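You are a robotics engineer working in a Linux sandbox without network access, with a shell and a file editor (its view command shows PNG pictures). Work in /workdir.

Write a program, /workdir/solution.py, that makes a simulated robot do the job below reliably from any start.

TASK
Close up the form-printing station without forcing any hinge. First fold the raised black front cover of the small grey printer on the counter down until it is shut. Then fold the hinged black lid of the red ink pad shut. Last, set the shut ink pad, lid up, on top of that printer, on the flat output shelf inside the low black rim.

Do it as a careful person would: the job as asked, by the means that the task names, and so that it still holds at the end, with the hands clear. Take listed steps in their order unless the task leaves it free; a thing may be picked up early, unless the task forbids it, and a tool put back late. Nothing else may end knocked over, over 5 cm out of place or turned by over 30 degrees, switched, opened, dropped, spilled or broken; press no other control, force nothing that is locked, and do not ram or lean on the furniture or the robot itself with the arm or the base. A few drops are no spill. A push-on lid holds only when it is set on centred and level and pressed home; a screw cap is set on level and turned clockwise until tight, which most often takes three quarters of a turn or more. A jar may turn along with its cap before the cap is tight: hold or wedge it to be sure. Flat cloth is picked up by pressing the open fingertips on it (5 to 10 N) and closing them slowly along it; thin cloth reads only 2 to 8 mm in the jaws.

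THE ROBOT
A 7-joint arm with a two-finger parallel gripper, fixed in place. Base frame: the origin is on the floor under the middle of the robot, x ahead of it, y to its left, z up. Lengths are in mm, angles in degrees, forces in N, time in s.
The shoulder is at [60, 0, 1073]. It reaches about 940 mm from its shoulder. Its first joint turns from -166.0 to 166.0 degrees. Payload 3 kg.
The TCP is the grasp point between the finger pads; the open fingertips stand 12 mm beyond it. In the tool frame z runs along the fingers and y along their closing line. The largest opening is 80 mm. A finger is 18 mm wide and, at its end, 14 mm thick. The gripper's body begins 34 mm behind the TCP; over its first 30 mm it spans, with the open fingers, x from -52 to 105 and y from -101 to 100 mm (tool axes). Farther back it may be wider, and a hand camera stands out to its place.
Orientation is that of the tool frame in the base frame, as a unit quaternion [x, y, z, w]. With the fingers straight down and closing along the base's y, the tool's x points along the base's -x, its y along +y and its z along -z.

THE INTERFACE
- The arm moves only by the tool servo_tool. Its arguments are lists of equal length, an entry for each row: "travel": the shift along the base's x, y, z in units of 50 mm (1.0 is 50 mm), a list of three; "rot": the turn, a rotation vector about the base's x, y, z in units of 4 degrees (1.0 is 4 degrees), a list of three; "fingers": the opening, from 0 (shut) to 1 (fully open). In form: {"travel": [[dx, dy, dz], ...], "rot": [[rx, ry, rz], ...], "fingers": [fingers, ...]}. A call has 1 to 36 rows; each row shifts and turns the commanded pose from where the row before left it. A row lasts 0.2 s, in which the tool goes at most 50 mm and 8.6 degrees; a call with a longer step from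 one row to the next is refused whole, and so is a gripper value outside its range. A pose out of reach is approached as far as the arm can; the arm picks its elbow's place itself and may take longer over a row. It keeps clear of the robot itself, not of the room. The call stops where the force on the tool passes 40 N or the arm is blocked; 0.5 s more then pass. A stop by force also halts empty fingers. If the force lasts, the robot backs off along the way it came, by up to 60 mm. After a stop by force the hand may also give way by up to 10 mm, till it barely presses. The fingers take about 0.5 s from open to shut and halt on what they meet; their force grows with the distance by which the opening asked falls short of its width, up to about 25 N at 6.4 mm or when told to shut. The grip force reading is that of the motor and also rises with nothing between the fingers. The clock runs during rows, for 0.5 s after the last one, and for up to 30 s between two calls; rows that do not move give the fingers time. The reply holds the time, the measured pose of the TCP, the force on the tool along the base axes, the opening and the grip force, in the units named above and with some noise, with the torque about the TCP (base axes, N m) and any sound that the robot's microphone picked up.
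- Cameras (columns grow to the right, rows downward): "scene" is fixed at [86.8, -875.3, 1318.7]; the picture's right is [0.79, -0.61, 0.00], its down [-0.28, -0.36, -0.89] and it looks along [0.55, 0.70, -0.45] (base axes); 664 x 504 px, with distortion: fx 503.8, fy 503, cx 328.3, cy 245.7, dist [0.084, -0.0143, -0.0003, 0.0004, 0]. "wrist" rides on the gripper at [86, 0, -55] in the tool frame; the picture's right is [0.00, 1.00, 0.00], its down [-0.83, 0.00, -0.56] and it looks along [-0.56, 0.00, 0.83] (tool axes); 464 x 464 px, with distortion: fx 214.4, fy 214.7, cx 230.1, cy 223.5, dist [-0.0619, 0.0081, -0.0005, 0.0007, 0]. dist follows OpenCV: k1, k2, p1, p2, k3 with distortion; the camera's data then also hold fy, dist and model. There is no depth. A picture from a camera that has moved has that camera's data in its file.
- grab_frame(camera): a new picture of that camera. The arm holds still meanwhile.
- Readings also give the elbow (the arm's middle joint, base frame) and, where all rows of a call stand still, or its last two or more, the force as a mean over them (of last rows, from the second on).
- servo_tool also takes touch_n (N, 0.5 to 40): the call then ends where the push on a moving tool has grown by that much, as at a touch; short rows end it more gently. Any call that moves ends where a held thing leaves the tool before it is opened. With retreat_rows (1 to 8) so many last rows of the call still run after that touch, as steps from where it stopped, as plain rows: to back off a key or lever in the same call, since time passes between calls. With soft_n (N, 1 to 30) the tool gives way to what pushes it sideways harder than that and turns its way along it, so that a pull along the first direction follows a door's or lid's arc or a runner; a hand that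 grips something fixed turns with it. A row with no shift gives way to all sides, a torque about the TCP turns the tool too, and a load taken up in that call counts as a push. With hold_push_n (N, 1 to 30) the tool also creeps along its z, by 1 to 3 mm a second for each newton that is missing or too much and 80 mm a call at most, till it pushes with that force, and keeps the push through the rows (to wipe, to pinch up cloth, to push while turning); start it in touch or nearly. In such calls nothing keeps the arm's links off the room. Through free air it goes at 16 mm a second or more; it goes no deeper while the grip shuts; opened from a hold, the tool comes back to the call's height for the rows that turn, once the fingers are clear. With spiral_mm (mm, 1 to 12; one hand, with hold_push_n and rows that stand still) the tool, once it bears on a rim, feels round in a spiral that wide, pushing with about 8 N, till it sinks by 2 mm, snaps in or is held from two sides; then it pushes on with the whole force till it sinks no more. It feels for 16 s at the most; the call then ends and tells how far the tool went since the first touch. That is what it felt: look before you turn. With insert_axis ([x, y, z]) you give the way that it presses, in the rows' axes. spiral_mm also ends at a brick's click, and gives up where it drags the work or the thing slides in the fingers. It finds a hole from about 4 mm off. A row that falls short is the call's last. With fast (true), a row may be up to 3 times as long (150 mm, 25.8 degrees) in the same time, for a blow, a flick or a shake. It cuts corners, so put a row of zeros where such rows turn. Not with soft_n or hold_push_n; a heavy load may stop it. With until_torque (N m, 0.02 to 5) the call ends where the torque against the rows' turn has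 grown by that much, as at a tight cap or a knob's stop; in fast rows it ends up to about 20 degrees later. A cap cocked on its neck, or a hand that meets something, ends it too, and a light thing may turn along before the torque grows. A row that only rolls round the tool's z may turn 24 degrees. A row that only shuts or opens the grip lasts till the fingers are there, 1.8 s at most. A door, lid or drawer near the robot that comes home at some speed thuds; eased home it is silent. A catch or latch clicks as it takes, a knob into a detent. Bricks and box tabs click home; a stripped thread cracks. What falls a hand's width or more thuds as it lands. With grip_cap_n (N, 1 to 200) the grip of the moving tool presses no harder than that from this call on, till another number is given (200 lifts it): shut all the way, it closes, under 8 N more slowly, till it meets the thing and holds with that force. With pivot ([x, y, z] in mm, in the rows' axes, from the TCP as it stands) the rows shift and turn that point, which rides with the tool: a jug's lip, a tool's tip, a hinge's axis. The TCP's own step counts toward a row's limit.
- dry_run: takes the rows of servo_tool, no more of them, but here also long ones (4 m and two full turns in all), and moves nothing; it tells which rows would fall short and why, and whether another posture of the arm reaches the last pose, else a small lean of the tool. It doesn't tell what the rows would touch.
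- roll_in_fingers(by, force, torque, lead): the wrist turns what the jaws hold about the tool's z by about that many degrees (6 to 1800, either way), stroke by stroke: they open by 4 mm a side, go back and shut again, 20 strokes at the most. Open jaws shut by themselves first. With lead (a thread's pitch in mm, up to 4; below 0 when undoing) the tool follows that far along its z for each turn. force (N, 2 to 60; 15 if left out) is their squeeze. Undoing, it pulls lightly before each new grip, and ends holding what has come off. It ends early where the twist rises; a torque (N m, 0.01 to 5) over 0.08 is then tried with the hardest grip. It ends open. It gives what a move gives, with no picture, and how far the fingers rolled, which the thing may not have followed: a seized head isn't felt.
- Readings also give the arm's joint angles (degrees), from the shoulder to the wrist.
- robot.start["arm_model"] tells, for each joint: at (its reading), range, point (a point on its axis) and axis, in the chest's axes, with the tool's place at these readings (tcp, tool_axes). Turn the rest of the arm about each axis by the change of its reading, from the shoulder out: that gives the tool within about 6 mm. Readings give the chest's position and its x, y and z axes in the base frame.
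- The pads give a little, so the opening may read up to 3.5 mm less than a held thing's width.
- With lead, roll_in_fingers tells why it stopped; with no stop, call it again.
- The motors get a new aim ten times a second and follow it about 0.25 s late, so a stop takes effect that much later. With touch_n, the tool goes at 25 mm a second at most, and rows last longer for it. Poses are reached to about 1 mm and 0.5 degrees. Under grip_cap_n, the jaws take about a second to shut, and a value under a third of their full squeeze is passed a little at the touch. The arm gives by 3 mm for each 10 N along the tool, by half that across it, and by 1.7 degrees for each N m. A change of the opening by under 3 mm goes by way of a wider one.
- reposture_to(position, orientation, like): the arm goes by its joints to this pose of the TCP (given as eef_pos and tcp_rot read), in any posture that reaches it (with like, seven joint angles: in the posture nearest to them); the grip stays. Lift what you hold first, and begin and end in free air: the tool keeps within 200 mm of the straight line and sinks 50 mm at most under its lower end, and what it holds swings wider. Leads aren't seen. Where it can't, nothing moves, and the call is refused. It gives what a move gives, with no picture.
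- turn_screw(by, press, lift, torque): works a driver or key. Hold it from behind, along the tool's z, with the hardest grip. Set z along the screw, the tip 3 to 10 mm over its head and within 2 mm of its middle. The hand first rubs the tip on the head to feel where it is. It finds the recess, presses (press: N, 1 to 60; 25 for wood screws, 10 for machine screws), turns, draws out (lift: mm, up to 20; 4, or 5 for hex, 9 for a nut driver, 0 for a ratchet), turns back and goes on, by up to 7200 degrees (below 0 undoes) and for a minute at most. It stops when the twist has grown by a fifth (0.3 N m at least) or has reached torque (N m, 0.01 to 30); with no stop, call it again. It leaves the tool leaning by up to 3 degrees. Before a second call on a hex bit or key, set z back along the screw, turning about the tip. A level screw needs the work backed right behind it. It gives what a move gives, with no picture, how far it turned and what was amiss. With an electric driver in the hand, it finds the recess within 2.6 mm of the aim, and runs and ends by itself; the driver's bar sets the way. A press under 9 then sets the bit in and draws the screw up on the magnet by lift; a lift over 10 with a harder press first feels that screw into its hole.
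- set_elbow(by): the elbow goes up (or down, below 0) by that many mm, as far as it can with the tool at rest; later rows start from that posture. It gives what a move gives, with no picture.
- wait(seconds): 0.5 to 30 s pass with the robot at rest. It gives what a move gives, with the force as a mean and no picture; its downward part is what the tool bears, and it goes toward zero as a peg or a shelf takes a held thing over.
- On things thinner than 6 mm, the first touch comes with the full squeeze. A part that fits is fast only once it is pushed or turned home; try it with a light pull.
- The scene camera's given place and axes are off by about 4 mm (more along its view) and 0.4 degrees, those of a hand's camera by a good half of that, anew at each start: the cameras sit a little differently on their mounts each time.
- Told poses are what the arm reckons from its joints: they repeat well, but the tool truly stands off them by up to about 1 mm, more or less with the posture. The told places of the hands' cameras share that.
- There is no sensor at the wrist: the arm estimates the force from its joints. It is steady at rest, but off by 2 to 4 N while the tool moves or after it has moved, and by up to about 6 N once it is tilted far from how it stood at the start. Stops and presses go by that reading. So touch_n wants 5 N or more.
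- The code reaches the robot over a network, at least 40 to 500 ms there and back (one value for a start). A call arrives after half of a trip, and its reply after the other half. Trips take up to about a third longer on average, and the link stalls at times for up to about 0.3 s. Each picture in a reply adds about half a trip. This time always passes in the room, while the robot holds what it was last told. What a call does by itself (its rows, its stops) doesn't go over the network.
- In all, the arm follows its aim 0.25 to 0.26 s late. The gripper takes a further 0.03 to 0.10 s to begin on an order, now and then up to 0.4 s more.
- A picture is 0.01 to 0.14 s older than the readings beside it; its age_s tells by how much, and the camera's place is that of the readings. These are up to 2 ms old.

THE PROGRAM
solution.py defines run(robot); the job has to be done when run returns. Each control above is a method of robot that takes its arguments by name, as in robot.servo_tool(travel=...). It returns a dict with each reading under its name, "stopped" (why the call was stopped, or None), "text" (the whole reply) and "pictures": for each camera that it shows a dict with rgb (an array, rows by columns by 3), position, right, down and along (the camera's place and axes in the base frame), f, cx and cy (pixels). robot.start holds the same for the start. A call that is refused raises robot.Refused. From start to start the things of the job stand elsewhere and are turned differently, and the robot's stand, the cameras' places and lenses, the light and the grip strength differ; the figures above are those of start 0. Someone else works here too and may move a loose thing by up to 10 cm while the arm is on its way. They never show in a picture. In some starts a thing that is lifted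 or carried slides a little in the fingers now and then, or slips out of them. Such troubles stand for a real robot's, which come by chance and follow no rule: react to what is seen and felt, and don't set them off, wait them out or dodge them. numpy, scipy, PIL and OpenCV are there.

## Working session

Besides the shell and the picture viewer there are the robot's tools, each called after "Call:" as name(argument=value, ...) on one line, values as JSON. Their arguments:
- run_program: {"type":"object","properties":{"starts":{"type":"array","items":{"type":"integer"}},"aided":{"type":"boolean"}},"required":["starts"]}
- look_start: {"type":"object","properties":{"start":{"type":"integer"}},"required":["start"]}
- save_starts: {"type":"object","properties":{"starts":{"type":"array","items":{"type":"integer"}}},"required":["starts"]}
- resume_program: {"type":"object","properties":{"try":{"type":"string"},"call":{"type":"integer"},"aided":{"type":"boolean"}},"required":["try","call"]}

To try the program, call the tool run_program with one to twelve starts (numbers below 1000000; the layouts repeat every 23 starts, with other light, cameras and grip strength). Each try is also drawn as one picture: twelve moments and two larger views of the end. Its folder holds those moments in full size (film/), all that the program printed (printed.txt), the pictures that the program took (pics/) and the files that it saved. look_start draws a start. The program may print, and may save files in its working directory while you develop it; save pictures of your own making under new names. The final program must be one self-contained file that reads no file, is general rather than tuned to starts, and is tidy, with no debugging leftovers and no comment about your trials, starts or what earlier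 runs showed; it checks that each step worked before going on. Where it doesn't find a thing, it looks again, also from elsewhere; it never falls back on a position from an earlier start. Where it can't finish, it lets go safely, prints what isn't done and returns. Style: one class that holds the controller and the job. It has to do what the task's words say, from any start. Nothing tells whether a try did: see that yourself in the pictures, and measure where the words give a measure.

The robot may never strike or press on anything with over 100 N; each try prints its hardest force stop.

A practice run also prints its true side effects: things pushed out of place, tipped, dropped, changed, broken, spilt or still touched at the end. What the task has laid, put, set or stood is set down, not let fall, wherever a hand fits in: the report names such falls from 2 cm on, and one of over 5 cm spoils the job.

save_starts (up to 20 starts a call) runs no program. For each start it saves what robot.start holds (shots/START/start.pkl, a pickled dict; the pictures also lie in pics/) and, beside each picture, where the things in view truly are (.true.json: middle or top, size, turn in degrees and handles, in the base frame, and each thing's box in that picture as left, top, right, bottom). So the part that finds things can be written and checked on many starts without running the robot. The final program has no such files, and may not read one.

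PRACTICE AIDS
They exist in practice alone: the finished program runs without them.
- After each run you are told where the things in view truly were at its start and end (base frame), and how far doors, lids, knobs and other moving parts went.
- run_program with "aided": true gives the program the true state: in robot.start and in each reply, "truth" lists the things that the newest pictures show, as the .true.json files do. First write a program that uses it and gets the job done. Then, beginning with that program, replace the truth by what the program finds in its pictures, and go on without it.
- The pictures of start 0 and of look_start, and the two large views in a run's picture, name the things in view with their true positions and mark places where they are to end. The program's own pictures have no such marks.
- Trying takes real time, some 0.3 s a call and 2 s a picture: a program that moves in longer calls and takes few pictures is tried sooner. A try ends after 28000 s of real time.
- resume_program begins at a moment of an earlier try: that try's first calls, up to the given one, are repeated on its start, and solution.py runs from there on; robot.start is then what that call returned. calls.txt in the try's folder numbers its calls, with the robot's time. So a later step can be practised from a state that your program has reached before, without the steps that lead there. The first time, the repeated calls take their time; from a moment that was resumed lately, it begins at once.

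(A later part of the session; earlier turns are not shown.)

Call:
run_program(starts=[437,438,439,440,441,442,443,444,445,447,448,469])

```text
start 437: the program ran to its end; ended at 172 s after 60 calls; force stops 0; side effects: none; picture: runs/048_start437/film.png
truly, at the start (base frame, mm): printer cover middle [652.0, -411.0, 937.0], turned to 80.0 degrees (shut 0.0, open 135.0); ink pad lid middle [478.0, -521.0, 802.0], turned to 105.1 degrees (shut 0.0, open 178.0); ink pad middle [479.0, -470.0, 766.0], turned 179.0 degrees; printer output shelf top [785.0, -276.0, 931.0], turned -135.0 degrees; printer power switch middle [510.0, -319.0, 789.0], turned to -12.0 degrees (shut -12.0, open 12.0); paper guide middle [577.0, -376.0, 813.0], slid to 0.0 (shut 0.0, open 34.0)
truly, at the end (base frame, mm): printer cover middle [672.0, -391.0, 871.0], turned to -0.0 degrees (shut 0.0, open 135.0); ink pad lid middle [746.0, -247.0, 945.0], turned to -0.0 degrees (shut 0.0, open 178.0); ink pad middle [746.0, -247.0, 937.0], turned -45.0 degrees; printer output shelf top [785.0, -276.0, 931.0], turned -135.0 degrees; form printer middle [724.0, -355.0, 857.0], turned -135.0 degrees; paper guide middle [577.0, -376.0, 813.0], slid to 0.0 (shut 0.0, open 34.0); print key middle [926.0, -389.0, 932.0], slid to -0.0 (shut 0.0, open 2.0); printer power switch middle [510.0, -319.0, 789.0], turned to -12.0 degrees (shut -12.0, open 12.0); copy key middle [658.0, 219.0, 986.0], slid to -0.0 (shut 0.0, open 2.0); form printer plug middle [1032.0, -374.0, 1060.0], turned -135.0 degrees; copier lid middle [965.0, 138.0, 1005.0], turned to -0.0 degrees (shut 0.0, open 80.0); form printer cord middle [1011.0, -358.0, 859.0]
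truly, parts that move: printer cover turns from 0 (shut) to 135 (open) degrees: 80 at the start, -0 to 80 on the way, -0 at the end; ink pad lid turns from 0 (shut) to 178 (open) degrees: 105.1 at the start, -0 to 105.1 on the way, -0 at the end; printer power switch turns from -12 (shut) to 12 (open) degrees: -12 at the start, -12 to -12 on the way, -12 at the end; paper guide slides from 0 (shut) to 34 (open) mm: 0 at the start, 0 to 0 on the way, 0 at the end; print key slides from 0 (shut) to 2 (open) mm: -0 at the start, -0 to -0 on the way, -0 at the end; copier lid turns from 0 (shut) to 80 (open) degrees: -0 at the start, -0 to -0 on the way, -0 at the end; copy key slides from 0 (shut) to 2 (open) mm: -0 at the start, -0 to -0 on the way, -0 at the end
Done: the cover and the ink pad are shut, and the pad lies on the output shelf.
The pad left the fingers on the way and looks alike either way up: check that its lid is on top.

start 438: the program ran to its end; ended at 127 s after 40 calls; force stops 0; side effects: none; picture: runs/048_start438/film.png
truly, at the start (base frame, mm): printer cover middle [802.0, 320.0, 937.0], turned to 80.0 degrees (shut 0.0, open 135.0); ink pad lid middle [742.0, 157.0, 802.0], turned to 105.1 degrees (shut 0.0, open 178.0); ink pad middle [691.0, 148.0, 766.0], turned -80.0 degrees; printer output shelf top [800.0, 510.0, 931.0], turned -90.0 degrees; copy key middle [360.0, 770.0, 986.0], slid to -0.0 (shut 0.0, open 2.0)
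truly, at the end (base frame, mm): printer cover middle [802.0, 348.0, 871.0], turned to -0.0 degrees (shut 0.0, open 135.0); ink pad lid middle [754.0, 502.0, 945.0], turned to -0.0 degrees (shut 0.0, open 178.0); ink pad middle [754.0, 502.0, 937.0], turned 0.0 degrees; printer output shelf top [800.0, 510.0, 931.0], turned -90.0 degrees; form printer middle [813.0, 411.0, 857.0], turned -90.0 degrees; paper guide middle [724.0, 293.0, 813.0], slid to 0.0 (shut 0.0, open 34.0); printer power switch middle [636.0, 285.0, 789.0], turned to -12.0 degrees (shut -12.0, open 12.0); print key middle [980.0, 530.0, 932.0], slid to -0.0 (shut 0.0, open 2.0); copy key middle [360.0, 770.0, 986.0], slid to -0.0 (shut 0.0, open 2.0); form printer plug middle [1044.0, 615.0, 1060.0], turned -90.0 degrees
truly, parts that move: printer cover turns from 0 (shut) to 135 (open) degrees: 80 at the start, -0 to 80 on the way, -0 at the end; ink pad lid turns from 0 (shut) to 178 (open) degrees: 105.1 at the start, -0 to 105.1 on the way, -0 at the end; copy key slides from 0 (shut) to 2 (open) mm: -0 at the start, -0 to -0 on the way, -0 at the end; paper guide slides from 0 (shut) to 34 (open) mm: 0 at the start, 0 to 0 on the way, 0 at the end; printer power switch turns from -12 (shut) to 12 (open) degrees: -12 at the start, -12 to -12 on the way, -12 at the end; print key slides from 0 (shut) to 2 (open) mm: -0 at the start, -0 to -0 on the way, -0 at the end; copier lid turns from 0 (shut) to 80 (open) degrees: -0 at the start, -0 to -0 on the way, -0 at the end
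Done: the cover and the ink pad are shut, and the pad lies on the output shelf.

start 439: the program ran to its end; ended at 236 s after 89 calls; force stops 0; side effects: none; picture: runs/048_start439/film.png
truly, at the start (base frame, mm): printer cover middle [320.0, -802.0, 937.0], turned to 80.0 degrees (shut 0.0, open 135.0); ink pad lid middle [125.0, -733.0, 802.0], turned to 105.1 degrees (shut 0.0, open 178.0); ink pad middle [173.0, -713.0, 766.0], turned 113.0 degrees; printer output shelf top [510.0, -800.0, 931.0], turned -180.0 degrees
truly, at the end (base frame, mm): printer cover middle [349.0, -801.0, 871.0], turned to -0.0 degrees (shut 0.0, open 135.0); ink pad lid middle [505.0, -753.0, 945.0], turned to -0.0 degrees (shut 0.0, open 178.0); ink pad middle [505.0, -753.0, 937.0], turned -90.0 degrees; printer output shelf top [510.0, -800.0, 931.0], turned 180.0 degrees; form printer middle [411.0, -813.0, 857.0], turned 180.0 degrees; paper guide middle [293.0, -724.0, 813.0], slid to 0.0 (shut 0.0, open 34.0); printer power switch middle [286.0, -636.0, 789.0], turned to -12.0 degrees (shut -12.0, open 12.0); print key middle [530.0, -980.0, 932.0], slid to -0.0 (shut 0.0, open 2.0); form printer plug middle [615.0, -1044.0, 1060.0], turned 180.0 degrees; copier lid middle [930.0, -634.0, 1005.0], turned to -0.0 degrees (shut 0.0, open 80.0); form printer cord middle [612.0, -1019.0, 859.0]
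truly, parts that move: printer cover turns from 0 (shut) to 135 (open) degrees: 80 at the start, -0 to 80 on the way, -0 at the end; ink pad lid turns from 0 (shut) to 178 (open) degrees: 105.1 at the start, -0 to 105.1 on the way, -0 at the end; paper guide slides from 0 (shut) to 34 (open) mm: 0 at the start, 0 to 0 on the way, 0 at the end; printer power switch turns from -12 (shut) to 12 (open) degrees: -12 at the start, -12 to -12 on the way, -12 at the end; print key slides from 0 (shut) to 2 (open) mm: -0 at the start, -0 to -0 on the way, -0 at the end; copier lid turns from 0 (shut) to 80 (open) degrees: -0 at the start, -0 to -0 on the way, -0 at the end
Done: the cover and the ink pad are shut, and the pad lies on the output shelf.
The pad left the fingers on the way and looks alike either way up: check that its lid is on top.

start 440: the program ran to its end; ended at 164 s after 53 calls; force stops 0; side effects: none; picture: runs/048_start440/film.png
truly, at the start (base frame, mm): printer cover middle [340.0, 722.0, 937.0], turned to 80.0 degrees (shut 0.0, open 135.0); ink pad lid middle [357.0, 505.0, 802.0], turned to 105.1 degrees (shut 0.0, open 178.0); ink pad middle [400.0, 533.0, 766.0], turned 123.0 degrees; printer output shelf top [205.0, 856.0, 931.0], turned -45.0 degrees
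truly, at the end (base frame, mm): printer cover middle [320.0, 743.0, 871.0], turned to -0.0 degrees (shut 0.0, open 135.0); ink pad lid middle [175.0, 816.0, 945.0], turned to -0.0 degrees (shut 0.0, open 178.0); ink pad middle [175.0, 816.0, 937.0], turned 45.0 degrees; printer output shelf top [205.0, 856.0, 931.0], turned -45.0 degrees; form printer middle [284.0, 795.0, 857.0], turned -45.0 degrees; paper guide middle [305.0, 648.0, 813.0], slid to 0.0 (shut 0.0, open 34.0); printer power switch middle [248.0, 581.0, 789.0], turned to -12.0 degrees (shut -12.0, open 12.0); print key middle [318.0, 997.0, 932.0], slid to -0.0 (shut 0.0, open 2.0); form printer plug middle [303.0, 1103.0, 1060.0], turned -45.0 degrees
truly, parts that move: printer cover turns from 0 (shut) to 135 (open) degrees: 80 at the start, -0 to 80 on the way, -0 at the end; ink pad lid turns from 0 (shut) to 178 (open) degrees: 105.1 at the start, -0 to 105.1 on the way, -0 at the end; paper guide slides from 0 (shut) to 34 (open) mm: 0 at the start, 0 to 0 on the way, 0 at the end; printer power switch turns from -12 (shut) to 12 (open) degrees: -12 at the start, -12 to -12 on the way, -12 at the end; print key slides from 0 (shut) to 2 (open) mm: -0 at the start, -0 to -0 on the way, -0 at the end; copier lid turns from 0 (shut) to 80 (open) degrees: -0 at the start, -0 to -0 on the way, -0 at the end
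Done: the cover and the ink pad are shut, and the pad lies on the output shelf.

start 441: the program ran to its end; ended at 233 s after 78 calls; force stops 0; side effects: none; picture: runs/048_start441/film.png
truly, at the start (base frame, mm): printer cover middle [482.0, 652.0, 937.0], turned to 80.0 degrees (shut 0.0, open 135.0); ink pad lid middle [560.0, 453.0, 802.0], turned to 105.1 degrees (shut 0.0, open 178.0); ink pad middle [512.0, 471.0, 766.0], turned -111.0 degrees; printer output shelf top [346.0, 785.0, 931.0], turned -45.0 degrees
truly, at the end (base frame, mm): printer cover middle [462.0, 672.0, 871.0], turned to -0.0 degrees (shut 0.0, open 135.0); ink pad lid middle [352.0, 779.0, 945.0], turned to -0.0 degrees (shut 0.0, open 178.0); ink pad middle [352.0, 779.0, 937.0], turned 45.0 degrees; printer output shelf top [346.0, 785.0, 931.0], turned -45.0 degrees; form printer middle [426.0, 724.0, 857.0], turned -45.0 degrees; paper guide middle [447.0, 577.0, 813.0], slid to 0.0 (shut 0.0, open 34.0); printer power switch middle [390.0, 510.0, 789.0], turned to -12.0 degrees (shut -12.0, open 12.0); print key middle [460.0, 926.0, 932.0], slid to -0.0 (shut 0.0, open 2.0); copy key middle [-148.0, 658.0, 986.0], slid to -0.0 (shut 0.0, open 2.0); form printer plug middle [445.0, 1032.0, 1060.0], turned -45.0 degrees
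truly, parts that move: printer cover turns from 0 (shut) to 135 (open) degrees: 80 at the start, -0 to 80 on the way, -0 at the end; ink pad lid turns from 0 (shut) to 178 (open) degrees: 105.1 at the start, -0 to 105.1 on the way, -0 at the end; paper guide slides from 0 (shut) to 34 (open) mm: 0 at the start, 0 to 0 on the way, 0 at the end; print key slides from 0 (shut) to 2 (open) mm: -0 at the start, -0 to -0 on the way, -0 at the end; printer power switch turns from -12 (shut) to 12 (open) degrees: -12 at the start, -12 to -12 on the way, -12 at the end; copy key slides from 0 (shut) to 2 (open) mm: -0 at the start, -0 to -0 on the way, -0 at the end
Done: the cover and the ink pad are shut, and the pad lies on the output shelf.
The pad left the fingers on the way and looks alike either way up: check that its lid is on top.

start 442: the program ran to its end; ended at 141 s after 41 calls; force stops 0; side effects: none; picture: runs/048_start442/film.png
truly, at the start (base frame, mm): printer cover middle [793.0, -270.0, 937.0], turned to 80.0 degrees (shut 0.0, open 135.0); ink pad lid middle [548.0, -263.0, 802.0], turned to 105.1 degrees (shut 0.0, open 178.0); ink pad middle [581.0, -303.0, 766.0], turned 39.0 degrees; printer output shelf top [926.0, -134.0, 931.0], turned -135.0 degrees
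truly, at the end (base frame, mm): printer cover middle [813.0, -250.0, 871.0], turned to -0.0 degrees (shut 0.0, open 135.0); ink pad lid middle [888.0, -106.0, 945.0], turned to -0.0 degrees (shut 0.0, open 178.0); ink pad middle [888.0, -106.0, 937.0], turned -45.0 degrees; printer output shelf top [926.0, -134.0, 931.0], turned -135.0 degrees; form printer middle [866.0, -213.0, 857.0], turned -135.0 degrees; paper guide middle [719.0, -234.0, 813.0], slid to 0.0 (shut 0.0, open 34.0); printer power switch middle [651.0, -177.0, 789.0], turned to -12.0 degrees (shut -12.0, open 12.0); print key middle [1068.0, -247.0, 932.0], slid to -0.0 (shut 0.0, open 2.0); form printer plug middle [1173.0, -232.0, 1060.0], turned -135.0 degrees; copier lid middle [1106.0, 280.0, 1005.0], turned to -0.0 degrees (shut 0.0, open 80.0); form printer cord middle [1153.0, -217.0, 859.0]
truly, parts that move: printer cover turns from 0 (shut) to 135 (open) degrees: 80 at the start, -0 to 80 on the way, -0 at the end; ink pad lid turns from 0 (shut) to 178 (open) degrees: 105.1 at the start, -0 to 105.1 on the way, -0 at the end; paper guide slides from 0 (shut) to 34 (open) mm: 0 at the start, 0 to 0 on the way, 0 at the end; printer power switch turns from -12 (shut) to 12 (open) degrees: -12 at the start, -12 to -12 on the way, -12 at the end; print key slides from 0 (shut) to 2 (open) mm: -0 at the start, -0 to -0 on the way, -0 at the end; copier lid turns from 0 (shut) to 80 (open) degrees: -0 at the start, -0 to -0 on the way, -0 at the end
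Done: the cover and the ink pad are shut, and the pad lies on the output shelf.

start 443: the program ran to its end; ended at 167 s after 57 calls; force stops 0; side effects: none; picture: runs/048_start443/film.png
truly, at the start (base frame, mm): printer cover middle [752.0, 270.0, 937.0], turned to 80.0 degrees (shut 0.0, open 135.0); ink pad lid middle [625.0, 19.0, 802.0], turned to 105.1 degrees (shut 0.0, open 178.0); ink pad middle [628.0, 71.0, 766.0], turned 177.0 degrees; printer output shelf top [750.0, 460.0, 931.0], turned -90.0 degrees; copy key middle [310.0, 720.0, 986.0], slid to -0.0 (shut 0.0, open 2.0)
truly, at the end (base frame, mm): printer cover middle [752.0, 298.0, 871.0], turned to -0.0 degrees (shut 0.0, open 135.0); ink pad lid middle [751.0, 452.0, 945.0], turned to -0.0 degrees (shut 0.0, open 178.0); ink pad middle [751.0, 452.0, 937.0], turned 0.0 degrees; printer output shelf top [750.0, 460.0, 931.0], turned -90.0 degrees; form printer middle [763.0, 361.0, 857.0], turned -90.0 degrees; paper guide middle [674.0, 242.0, 813.0], slid to 0.0 (shut 0.0, open 34.0); printer power switch middle [586.0, 235.0, 789.0], turned to -12.0 degrees (shut -12.0, open 12.0); print key middle [930.0, 480.0, 932.0], slid to -0.0 (shut 0.0, open 2.0); copy key middle [310.0, 720.0, 986.0], slid to -0.0 (shut 0.0, open 2.0); form printer plug middle [994.0, 565.0, 1060.0], turned -90.0 degrees
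truly, parts that move: printer cover turns from 0 (shut) to 135 (open) degrees: 80 at the start, -0 to 80 on the way, -0 at the end; ink pad lid turns from 0 (shut) to 178 (open) degrees: 105.1 at the start, -0 to 105.1 on the way, -0 at the end; copy key slides from 0 (shut) to 2 (open) mm: -0 at the start, -0 to -0 on the way, -0 at the end; paper guide slides from 0 (shut) to 34 (open) mm: 0 at the start, 0 to 0 on the way, 0 at the end; printer power switch turns from -12 (shut) to 12 (open) degrees: -12 at the start, -12 to -12 on the way, -12 at the end; print key slides from 0 (shut) to 2 (open) mm: -0 at the start, -0 to -0 on the way, -0 at the end
Done: the cover and the ink pad are shut, and the pad lies on the output shelf.

start 444: the program ran to its end; ended at 243 s after 84 calls; force stops 0; side effects: none; picture: runs/048_start444/film.png
truly, at the start (base frame, mm): printer cover middle [411.0, 652.0, 937.0], turned to 80.0 degrees (shut 0.0, open 135.0); ink pad lid middle [530.0, 463.0, 802.0], turned to 105.1 degrees (shut 0.0, open 178.0); ink pad middle [479.0, 472.0, 766.0], turned -101.0 degrees; printer output shelf top [276.0, 785.0, 931.0], turned -45.0 degrees; copy key middle [-219.0, 658.0, 986.0], slid to -0.0 (shut 0.0, open 2.0)
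truly, at the end (base frame, mm): printer cover middle [391.0, 672.0, 871.0], turned to -0.0 degrees (shut 0.0, open 135.0); ink pad lid middle [282.0, 779.0, 945.0], turned to -0.0 degrees (shut 0.0, open 178.0); ink pad middle [282.0, 779.0, 937.0], turned 45.0 degrees; printer output shelf top [276.0, 785.0, 931.0], turned -45.0 degrees; form printer middle [355.0, 724.0, 857.0], turned -45.0 degrees; paper guide middle [376.0, 577.0, 813.0], slid to 0.0 (shut 0.0, open 34.0); printer power switch middle [319.0, 510.0, 789.0], turned to -12.0 degrees (shut -12.0, open 12.0); print key middle [389.0, 926.0, 932.0], slid to -0.0 (shut 0.0, open 2.0); copy key middle [-219.0, 658.0, 986.0], slid to -0.0 (shut 0.0, open 2.0); form printer plug middle [374.0, 1032.0, 1060.0], turned -45.0 degrees
truly, parts that move: printer cover turns from 0 (shut) to 135 (open) degrees: 80 at the start, -0 to 80 on the way, -0 at the end; ink pad lid turns from 0 (shut) to 178 (open) degrees: 105.1 at the start, -0 to 106.7 on the way, -0 at the end; copy key slides from 0 (shut) to 2 (open) mm: -0 at the start, -0 to -0 on the way, -0 at the end; paper guide slides from 0 (shut) to 34 (open) mm: 0 at the start, 0 to 0 on the way, 0 at the end; printer power switch turns from -12 (shut) to 12 (open) degrees: -12 at the start, -12 to -12 on the way, -12 at the end; print key slides from 0 (shut) to 2 (open) mm: -0 at the start, -0 to -0 on the way, -0 at the end
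Done: the cover and the ink pad are shut, and the pad lies on the output shelf.

start 445: the program ran to its end; ended at 216 s after 68 calls; force stops 0; side effects: none; picture: runs/048_start445/film.png
truly, at the start (base frame, mm): printer cover middle [270.0, -752.0, 937.0], turned to 80.0 degrees (shut 0.0, open 135.0); ink pad lid middle [144.0, -673.0, 802.0], turned to 105.1 degrees (shut 0.0, open 178.0); ink pad middle [92.0, -674.0, 766.0], turned -89.0 degrees; printer output shelf top [460.0, -750.0, 931.0], turned -180.0 degrees; printer power switch middle [235.0, -586.0, 789.0], turned to -12.0 degrees (shut -12.0, open 12.0)
truly, at the end (base frame, mm): printer cover middle [298.0, -752.0, 871.0], turned to -0.0 degrees (shut 0.0, open 135.0); ink pad lid middle [452.0, -748.0, 945.0], turned to -0.0 degrees (shut 0.0, open 178.0); ink pad middle [452.0, -748.0, 937.0], turned -90.0 degrees; printer output shelf top [460.0, -750.0, 931.0], turned 180.0 degrees; form printer middle [361.0, -763.0, 857.0], turned 180.0 degrees; paper guide middle [243.0, -674.0, 813.0], slid to 0.0 (shut 0.0, open 34.0); printer power switch middle [235.0, -586.0, 789.0], turned to -12.0 degrees (shut -12.0, open 12.0); print key middle [480.0, -930.0, 932.0], slid to -0.0 (shut 0.0, open 2.0); copy key middle [720.0, -310.0, 986.0], slid to -0.0 (shut 0.0, open 2.0); form printer plug middle [565.0, -994.0, 1060.0], turned 180.0 degrees
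truly, parts that move: printer cover turns from 0 (shut) to 135 (open) degrees: 80 at the start, -0 to 80 on the way, -0 at the end; ink pad lid turns from 0 (shut) to 178 (open) degrees: 105.1 at the start, -0 to 105.1 on the way, -0 at the end; printer power switch turns from -12 (shut) to 12 (open) degrees: -12 at the start, -12 to -12 on the way, -12 at the end; paper guide slides from 0 (shut) to 34 (open) mm: 0 at the start, 0 to 0 on the way, 0 at the end; print key slides from 0 (shut) to 2 (open) mm: -0 at the start, -0 to -0 on the way, -0 at the end; copy key slides from 0 (shut) to 2 (open) mm: -0 at the start, -0 to -0 on the way, -0 at the end
Done: the cover and the ink pad are shut, and the pad lies on the output shelf.
The pad left the fingers on the way and looks alike either way up: check that its lid is on top.

start 447: the program ran to its end; ended at 210 s after 62 calls; force stops 0; side effects: none; picture: runs/048_start447/film.png
truly, at the start (base frame, mm): printer cover middle [752.0, 170.0, 937.0], turned to 80.0 degrees (shut 0.0, open 135.0); ink pad lid middle [648.0, 54.0, 802.0], turned to 105.1 degrees (shut 0.0, open 178.0); ink pad middle [662.0, 4.0, 766.0], turned 15.0 degrees; printer output shelf top [750.0, 360.0, 931.0], turned -90.0 degrees; wrapped sweet middle [595.0, -269.0, 788.0], turned -132.0 degrees; wrapped sweet middle [582.0, -281.0, 779.0], turned -172.0 degrees; fish skin crisp middle [569.0, -172.0, 784.0], turned -144.0 degrees; wrapped sweet middle [609.0, -280.0, 783.0], turned -144.0 degrees; wrapped sweet middle [625.0, -292.0, 792.0], turned -102.0 degrees; fish skin crisp middle [577.0, -164.0, 781.0], turned -137.0 degrees; wrapped sweet middle [636.0, -262.0, 794.0], turned 161.0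 degrees; fish skin crisp middle [605.0, -159.0, 793.0], turned 162.0 degrees; wrapped sweet middle [626.0, -255.0, 783.0], turned 166.0 degrees; salted egg crisp middle [603.0, -404.0, 788.0], turned -150.0 degrees; fish skin crisp middle [641.0, -194.0, 799.0], turned 166.0 degrees; fish skin crisp middle [608.0, -175.0, 784.0], turned 178.0 degrees
truly, at the end (base frame, mm): printer cover middle [752.0, 198.0, 871.0], turned to -0.0 degrees (shut 0.0, open 135.0); ink pad lid middle [749.0, 351.0, 945.0], turned to -0.0 degrees (shut 0.0, open 178.0); ink pad middle [749.0, 351.0, 937.0], turned 0.0 degrees; printer output shelf top [750.0, 360.0, 931.0], turned -90.0 degrees; form printer middle [763.0, 261.0, 857.0], turned -90.0 degrees; paper guide middle [674.0, 142.0, 813.0], slid to 0.0 (shut 0.0, open 34.0); printer power switch middle [586.0, 135.0, 789.0], turned to -12.0 degrees (shut -12.0, open 12.0); print key middle [930.0, 380.0, 932.0], slid to -0.0 (shut 0.0, open 2.0); copy key middle [310.0, 620.0, 986.0], slid to -0.0 (shut 0.0, open 2.0); form printer plug middle [994.0, 465.0, 1060.0], turned -90.0 degrees
truly, parts that move: printer cover turns from 0 (shut) to 135 (open) degrees: 80 at the start, -0 to 80 on the way, -0 at the end; ink pad lid turns from 0 (shut) to 178 (open) degrees: 105.1 at the start, -0 to 105.1 on the way, -0 at the end; paper guide slides from 0 (shut) to 34 (open) mm: 0 at the start, 0 to 0 on the way, 0 at the end; printer power switch turns from -12 (shut) to 12 (open) degrees: -12 at the start, -12 to -12 on the way, -12 at the end; print key slides from 0 (shut) to 2 (open) mm: -0 at the start, -0 to -0 on the way, -0 at the end; copy key slides from 0 (shut) to 2 (open) mm: -0 at the start, -0 to -0 on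 the way, -0 at the end
Done: the cover and the ink pad are shut, and the pad lies on the output shelf.

start 448: the program ran to its end; ended at 187 s after 59 calls; force stops 0; side effects: none; picture: runs/048_start448/film.png
truly, at the start (base frame, mm): printer cover middle [341.0, 722.0, 937.0], turned to 80.0 degrees (shut 0.0, open 135.0); ink pad lid middle [341.0, 516.0, 802.0], turned to 105.1 degrees (shut 0.0, open 178.0); ink pad middle [385.0, 543.0, 766.0], turned 122.0 degrees; printer output shelf top [205.0, 856.0, 931.0], turned -45.0 degrees; fish skin crisp middle [453.0, 351.0, 784.0], turned -99.0 degrees; fish skin crisp middle [469.0, 386.0, 793.0], turned -153.0 degrees; fish skin crisp middle [453.0, 363.0, 781.0], turned -92.0 degrees; wrapped sweet middle [540.0, 301.0, 788.0], turned -87.0 degrees; fish skin crisp middle [519.0, 387.0, 799.0], turned -149.0 degrees; fish skin crisp middle [456.0, 428.0, 798.0], turned -108.0 degrees; fish skin crisp middle [490.0, 414.0, 797.0], turned -103.0 degrees; fish skin crisp middle [483.0, 378.0, 784.0], turned -137.0 degrees; fish skin crisp middle [507.0, 421.0, 803.0], turned -108.0 degrees; wrapped sweet middle [539.0, 284.0, 779.0], turned -127.0 degrees; wrapped sweet middle [564.0, 336.0, 794.0], turned -154.0 degrees; fish skin crisp middle [493.0, 399.0, 789.0], turned -143.0 degrees
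truly, at the end (base frame, mm): printer cover middle [320.0, 743.0, 871.0], turned to -0.0 degrees (shut 0.0, open 135.0); ink pad lid middle [179.0, 817.0, 945.0], turned to -0.0 degrees (shut 0.0, open 178.0); ink pad middle [179.0, 817.0, 937.0], turned 45.0 degrees; printer output shelf top [205.0, 856.0, 931.0], turned -45.0 degrees; form printer middle [284.0, 795.0, 857.0], turned -45.0 degrees; paper guide middle [305.0, 648.0, 813.0], slid to 0.0 (shut 0.0, open 34.0); printer power switch middle [248.0, 581.0, 789.0], turned to -12.0 degrees (shut -12.0, open 12.0); print key middle [318.0, 997.0, 932.0], slid to -0.0 (shut 0.0, open 2.0); form printer plug middle [303.0, 1102.0, 1060.0], turned -45.0 degrees; copier lid middle [-209.0, 1036.0, 1005.0], turned to -0.0 degrees (shut 0.0, open 80.0); form printer cord middle [288.0, 1082.0, 859.0]
truly, parts that move: printer cover turns from 0 (shut) to 135 (open) degrees: 80 at the start, -0 to 80 on the way, -0 at the end; ink pad lid turns from 0 (shut) to 178 (open) degrees: 105.1 at the start, -0 to 105.1 on the way, -0 at the end; paper guide slides from 0 (shut) to 34 (open) mm: 0 at the start, 0 to 0 on the way, 0 at the end; print key slides from 0 (shut) to 2 (open) mm: -0 at the start, -0 to -0 on the way, -0 at the end; printer power switch turns from -12 (shut) to 12 (open) degrees: -12 at the start, -12 to -12 on the way, -12 at the end; copier lid turns from 0 (shut) to 80 (open) degrees: -0 at the start, -0 to -0 on the way, -0 at the end
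Done: the cover and the ink pad are shut, and the pad lies on the output shelf.

start 469: the program ran to its end; ended at 184 s after 60 calls; force stops 0; side effects: none; picture: runs/048_start469/film.png
truly, at the start (base frame, mm): printer cover middle [340.0, 722.0, 937.0], turned to 80.0 degrees (shut 0.0, open 135.0); ink pad lid middle [341.0, 550.0, 802.0], turned to 105.1 degrees (shut 0.0, open 178.0); ink pad middle [390.0, 533.0, 766.0], turned 71.0 degrees; printer output shelf top [205.0, 856.0, 931.0], turned -45.0 degrees; printer power switch middle [248.0, 581.0, 789.0], turned to -12.0 degrees (shut -12.0, open 12.0); fish skin crisp middle [456.0, 428.0, 798.0], turned -108.0 degrees; fish skin crisp middle [467.0, 461.0, 797.0], turned -110.0 degrees; fish skin crisp middle [469.0, 386.0, 793.0], turned -153.0 degrees; fish skin crisp middle [450.0, 406.0, 781.0], turned -96.0 degrees; fish skin crisp middle [468.0, 441.0, 790.0], turned -117.0 degrees; paper guide middle [305.0, 648.0, 813.0], slid to 0.0 (shut 0.0, open 34.0); fish skin crisp middle [453.0, 351.0, 784.0], turned -99.0 degrees; fish skin crisp middle [489.0, 440.0, 802.0], turned -127.0 degrees; top sheet of the pile middle [594.0, 646.0, 1030.0], its own corners [[419.0, 662.0, 1005.0], [598.0, 472.0, 1056.0], [768.0, 630.0, 1058.0], [588.0, 823.0, 1027.0]], 100% lying open; fish skin crisp middle [473.0, 416.0, 789.0], turned -127.0 degrees; fish skin crisp middle [453.0, 363.0, 781.0], turned -92.0 degrees
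truly, at the end (base frame, mm): printer cover middle [320.0, 743.0, 871.0], turned to -0.0 degrees (shut 0.0, open 135.0); ink pad lid middle [177.0, 816.0, 945.0], turned to -0.0 degrees (shut 0.0, open 178.0); ink pad middle [177.0, 816.0, 937.0], turned 45.0 degrees; printer output shelf top [205.0, 856.0, 931.0], turned -45.0 degrees; form printer middle [284.0, 795.0, 857.0], turned -45.0 degrees; print key middle [318.0, 997.0, 932.0], slid to -0.0 (shut 0.0, open 2.0); form printer plug middle [303.0, 1103.0, 1060.0], turned -45.0 degrees; paper guide middle [305.0, 648.0, 813.0], slid to 0.0 (shut 0.0, open 34.0); printer power switch middle [248.0, 581.0, 789.0], turned to -12.0 degrees (shut -12.0, open 12.0); form printer cord middle [287.0, 1082.0, 859.0]; wad of forms middle [588.0, 641.0, 1014.0], turned -45.0 degrees; top sheet of the pile middle [594.0, 646.0, 1030.0], its own corners [[419.0, 662.0, 1005.0], [598.0, 472.0, 1056.0], [768.0, 630.0, 1058.0], [588.0, 823.0, 1027.0]], 100% lying open; wad of forms middle [601.0, 653.0, 999.0], turned -45.0 degrees
truly, parts that move: printer cover turns from 0 (shut) to 135 (open) degrees: 80 at the start, -0 to 80 on the way, -0 at the end; ink pad lid turns from 0 (shut) to 178 (open) degrees: 105.1 at the start, -0 to 105.1 on the way, -0 at the end; printer power switch turns from -12 (shut) to 12 (open) degrees: -12 at the start, -12 to -12 on the way, -12 at the end; paper guide slides from 0 (shut) to 34 (open) mm: 0 at the start, 0 to 0 on the way, 0 at the end; print key slides from 0 (shut) to 2 (open) mm: -0 at the start, -0 to -0 on the way, -0 at the end; copier lid turns from 0 (shut) to 80 (open) degrees: -0 at the start, -0 to -0 on the way, -0 at the end
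Done: the cover and the ink pad are shut, and the pad lies on the output shelf.
```

View /workdir/runs/047_start436/film.png

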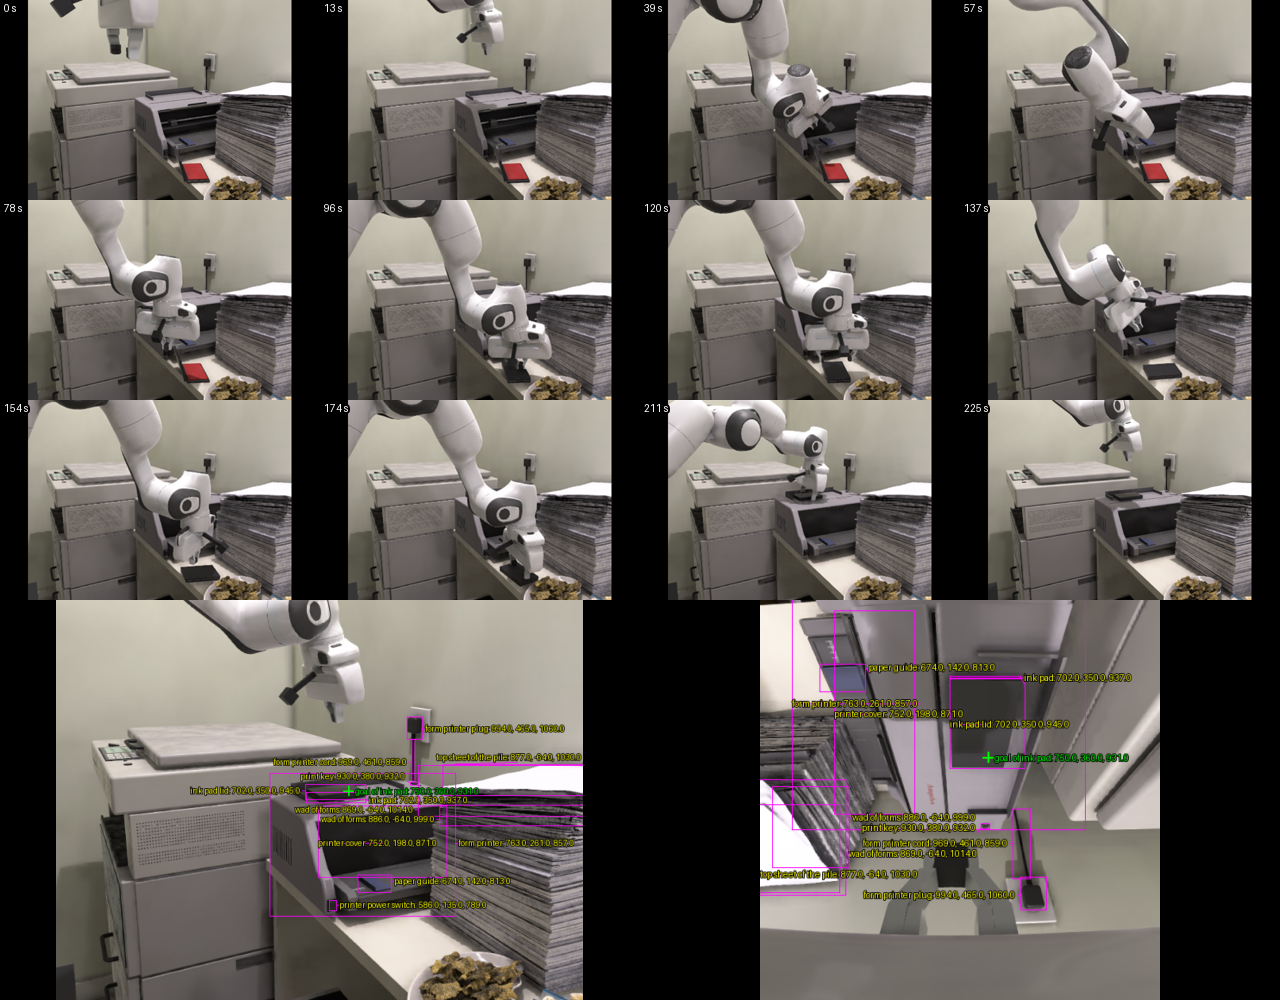

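```bash
cd /workdir && cmp solution.py runs/048_start469/solution.py && cmp solution.py runs/047_start426/solution.py && echo "same file as tried"; grep -n "open(\|pickle\|truth\|Dbg" solution.py; grep -c "^class " solution.py; grep -l "left the fingers" runs/04[78]*/printed.txt | wc -l; grep -l "^Done" runs/04[78]*/printed.txt | wc -l
```

```text
same file as tried
1
6
24
```

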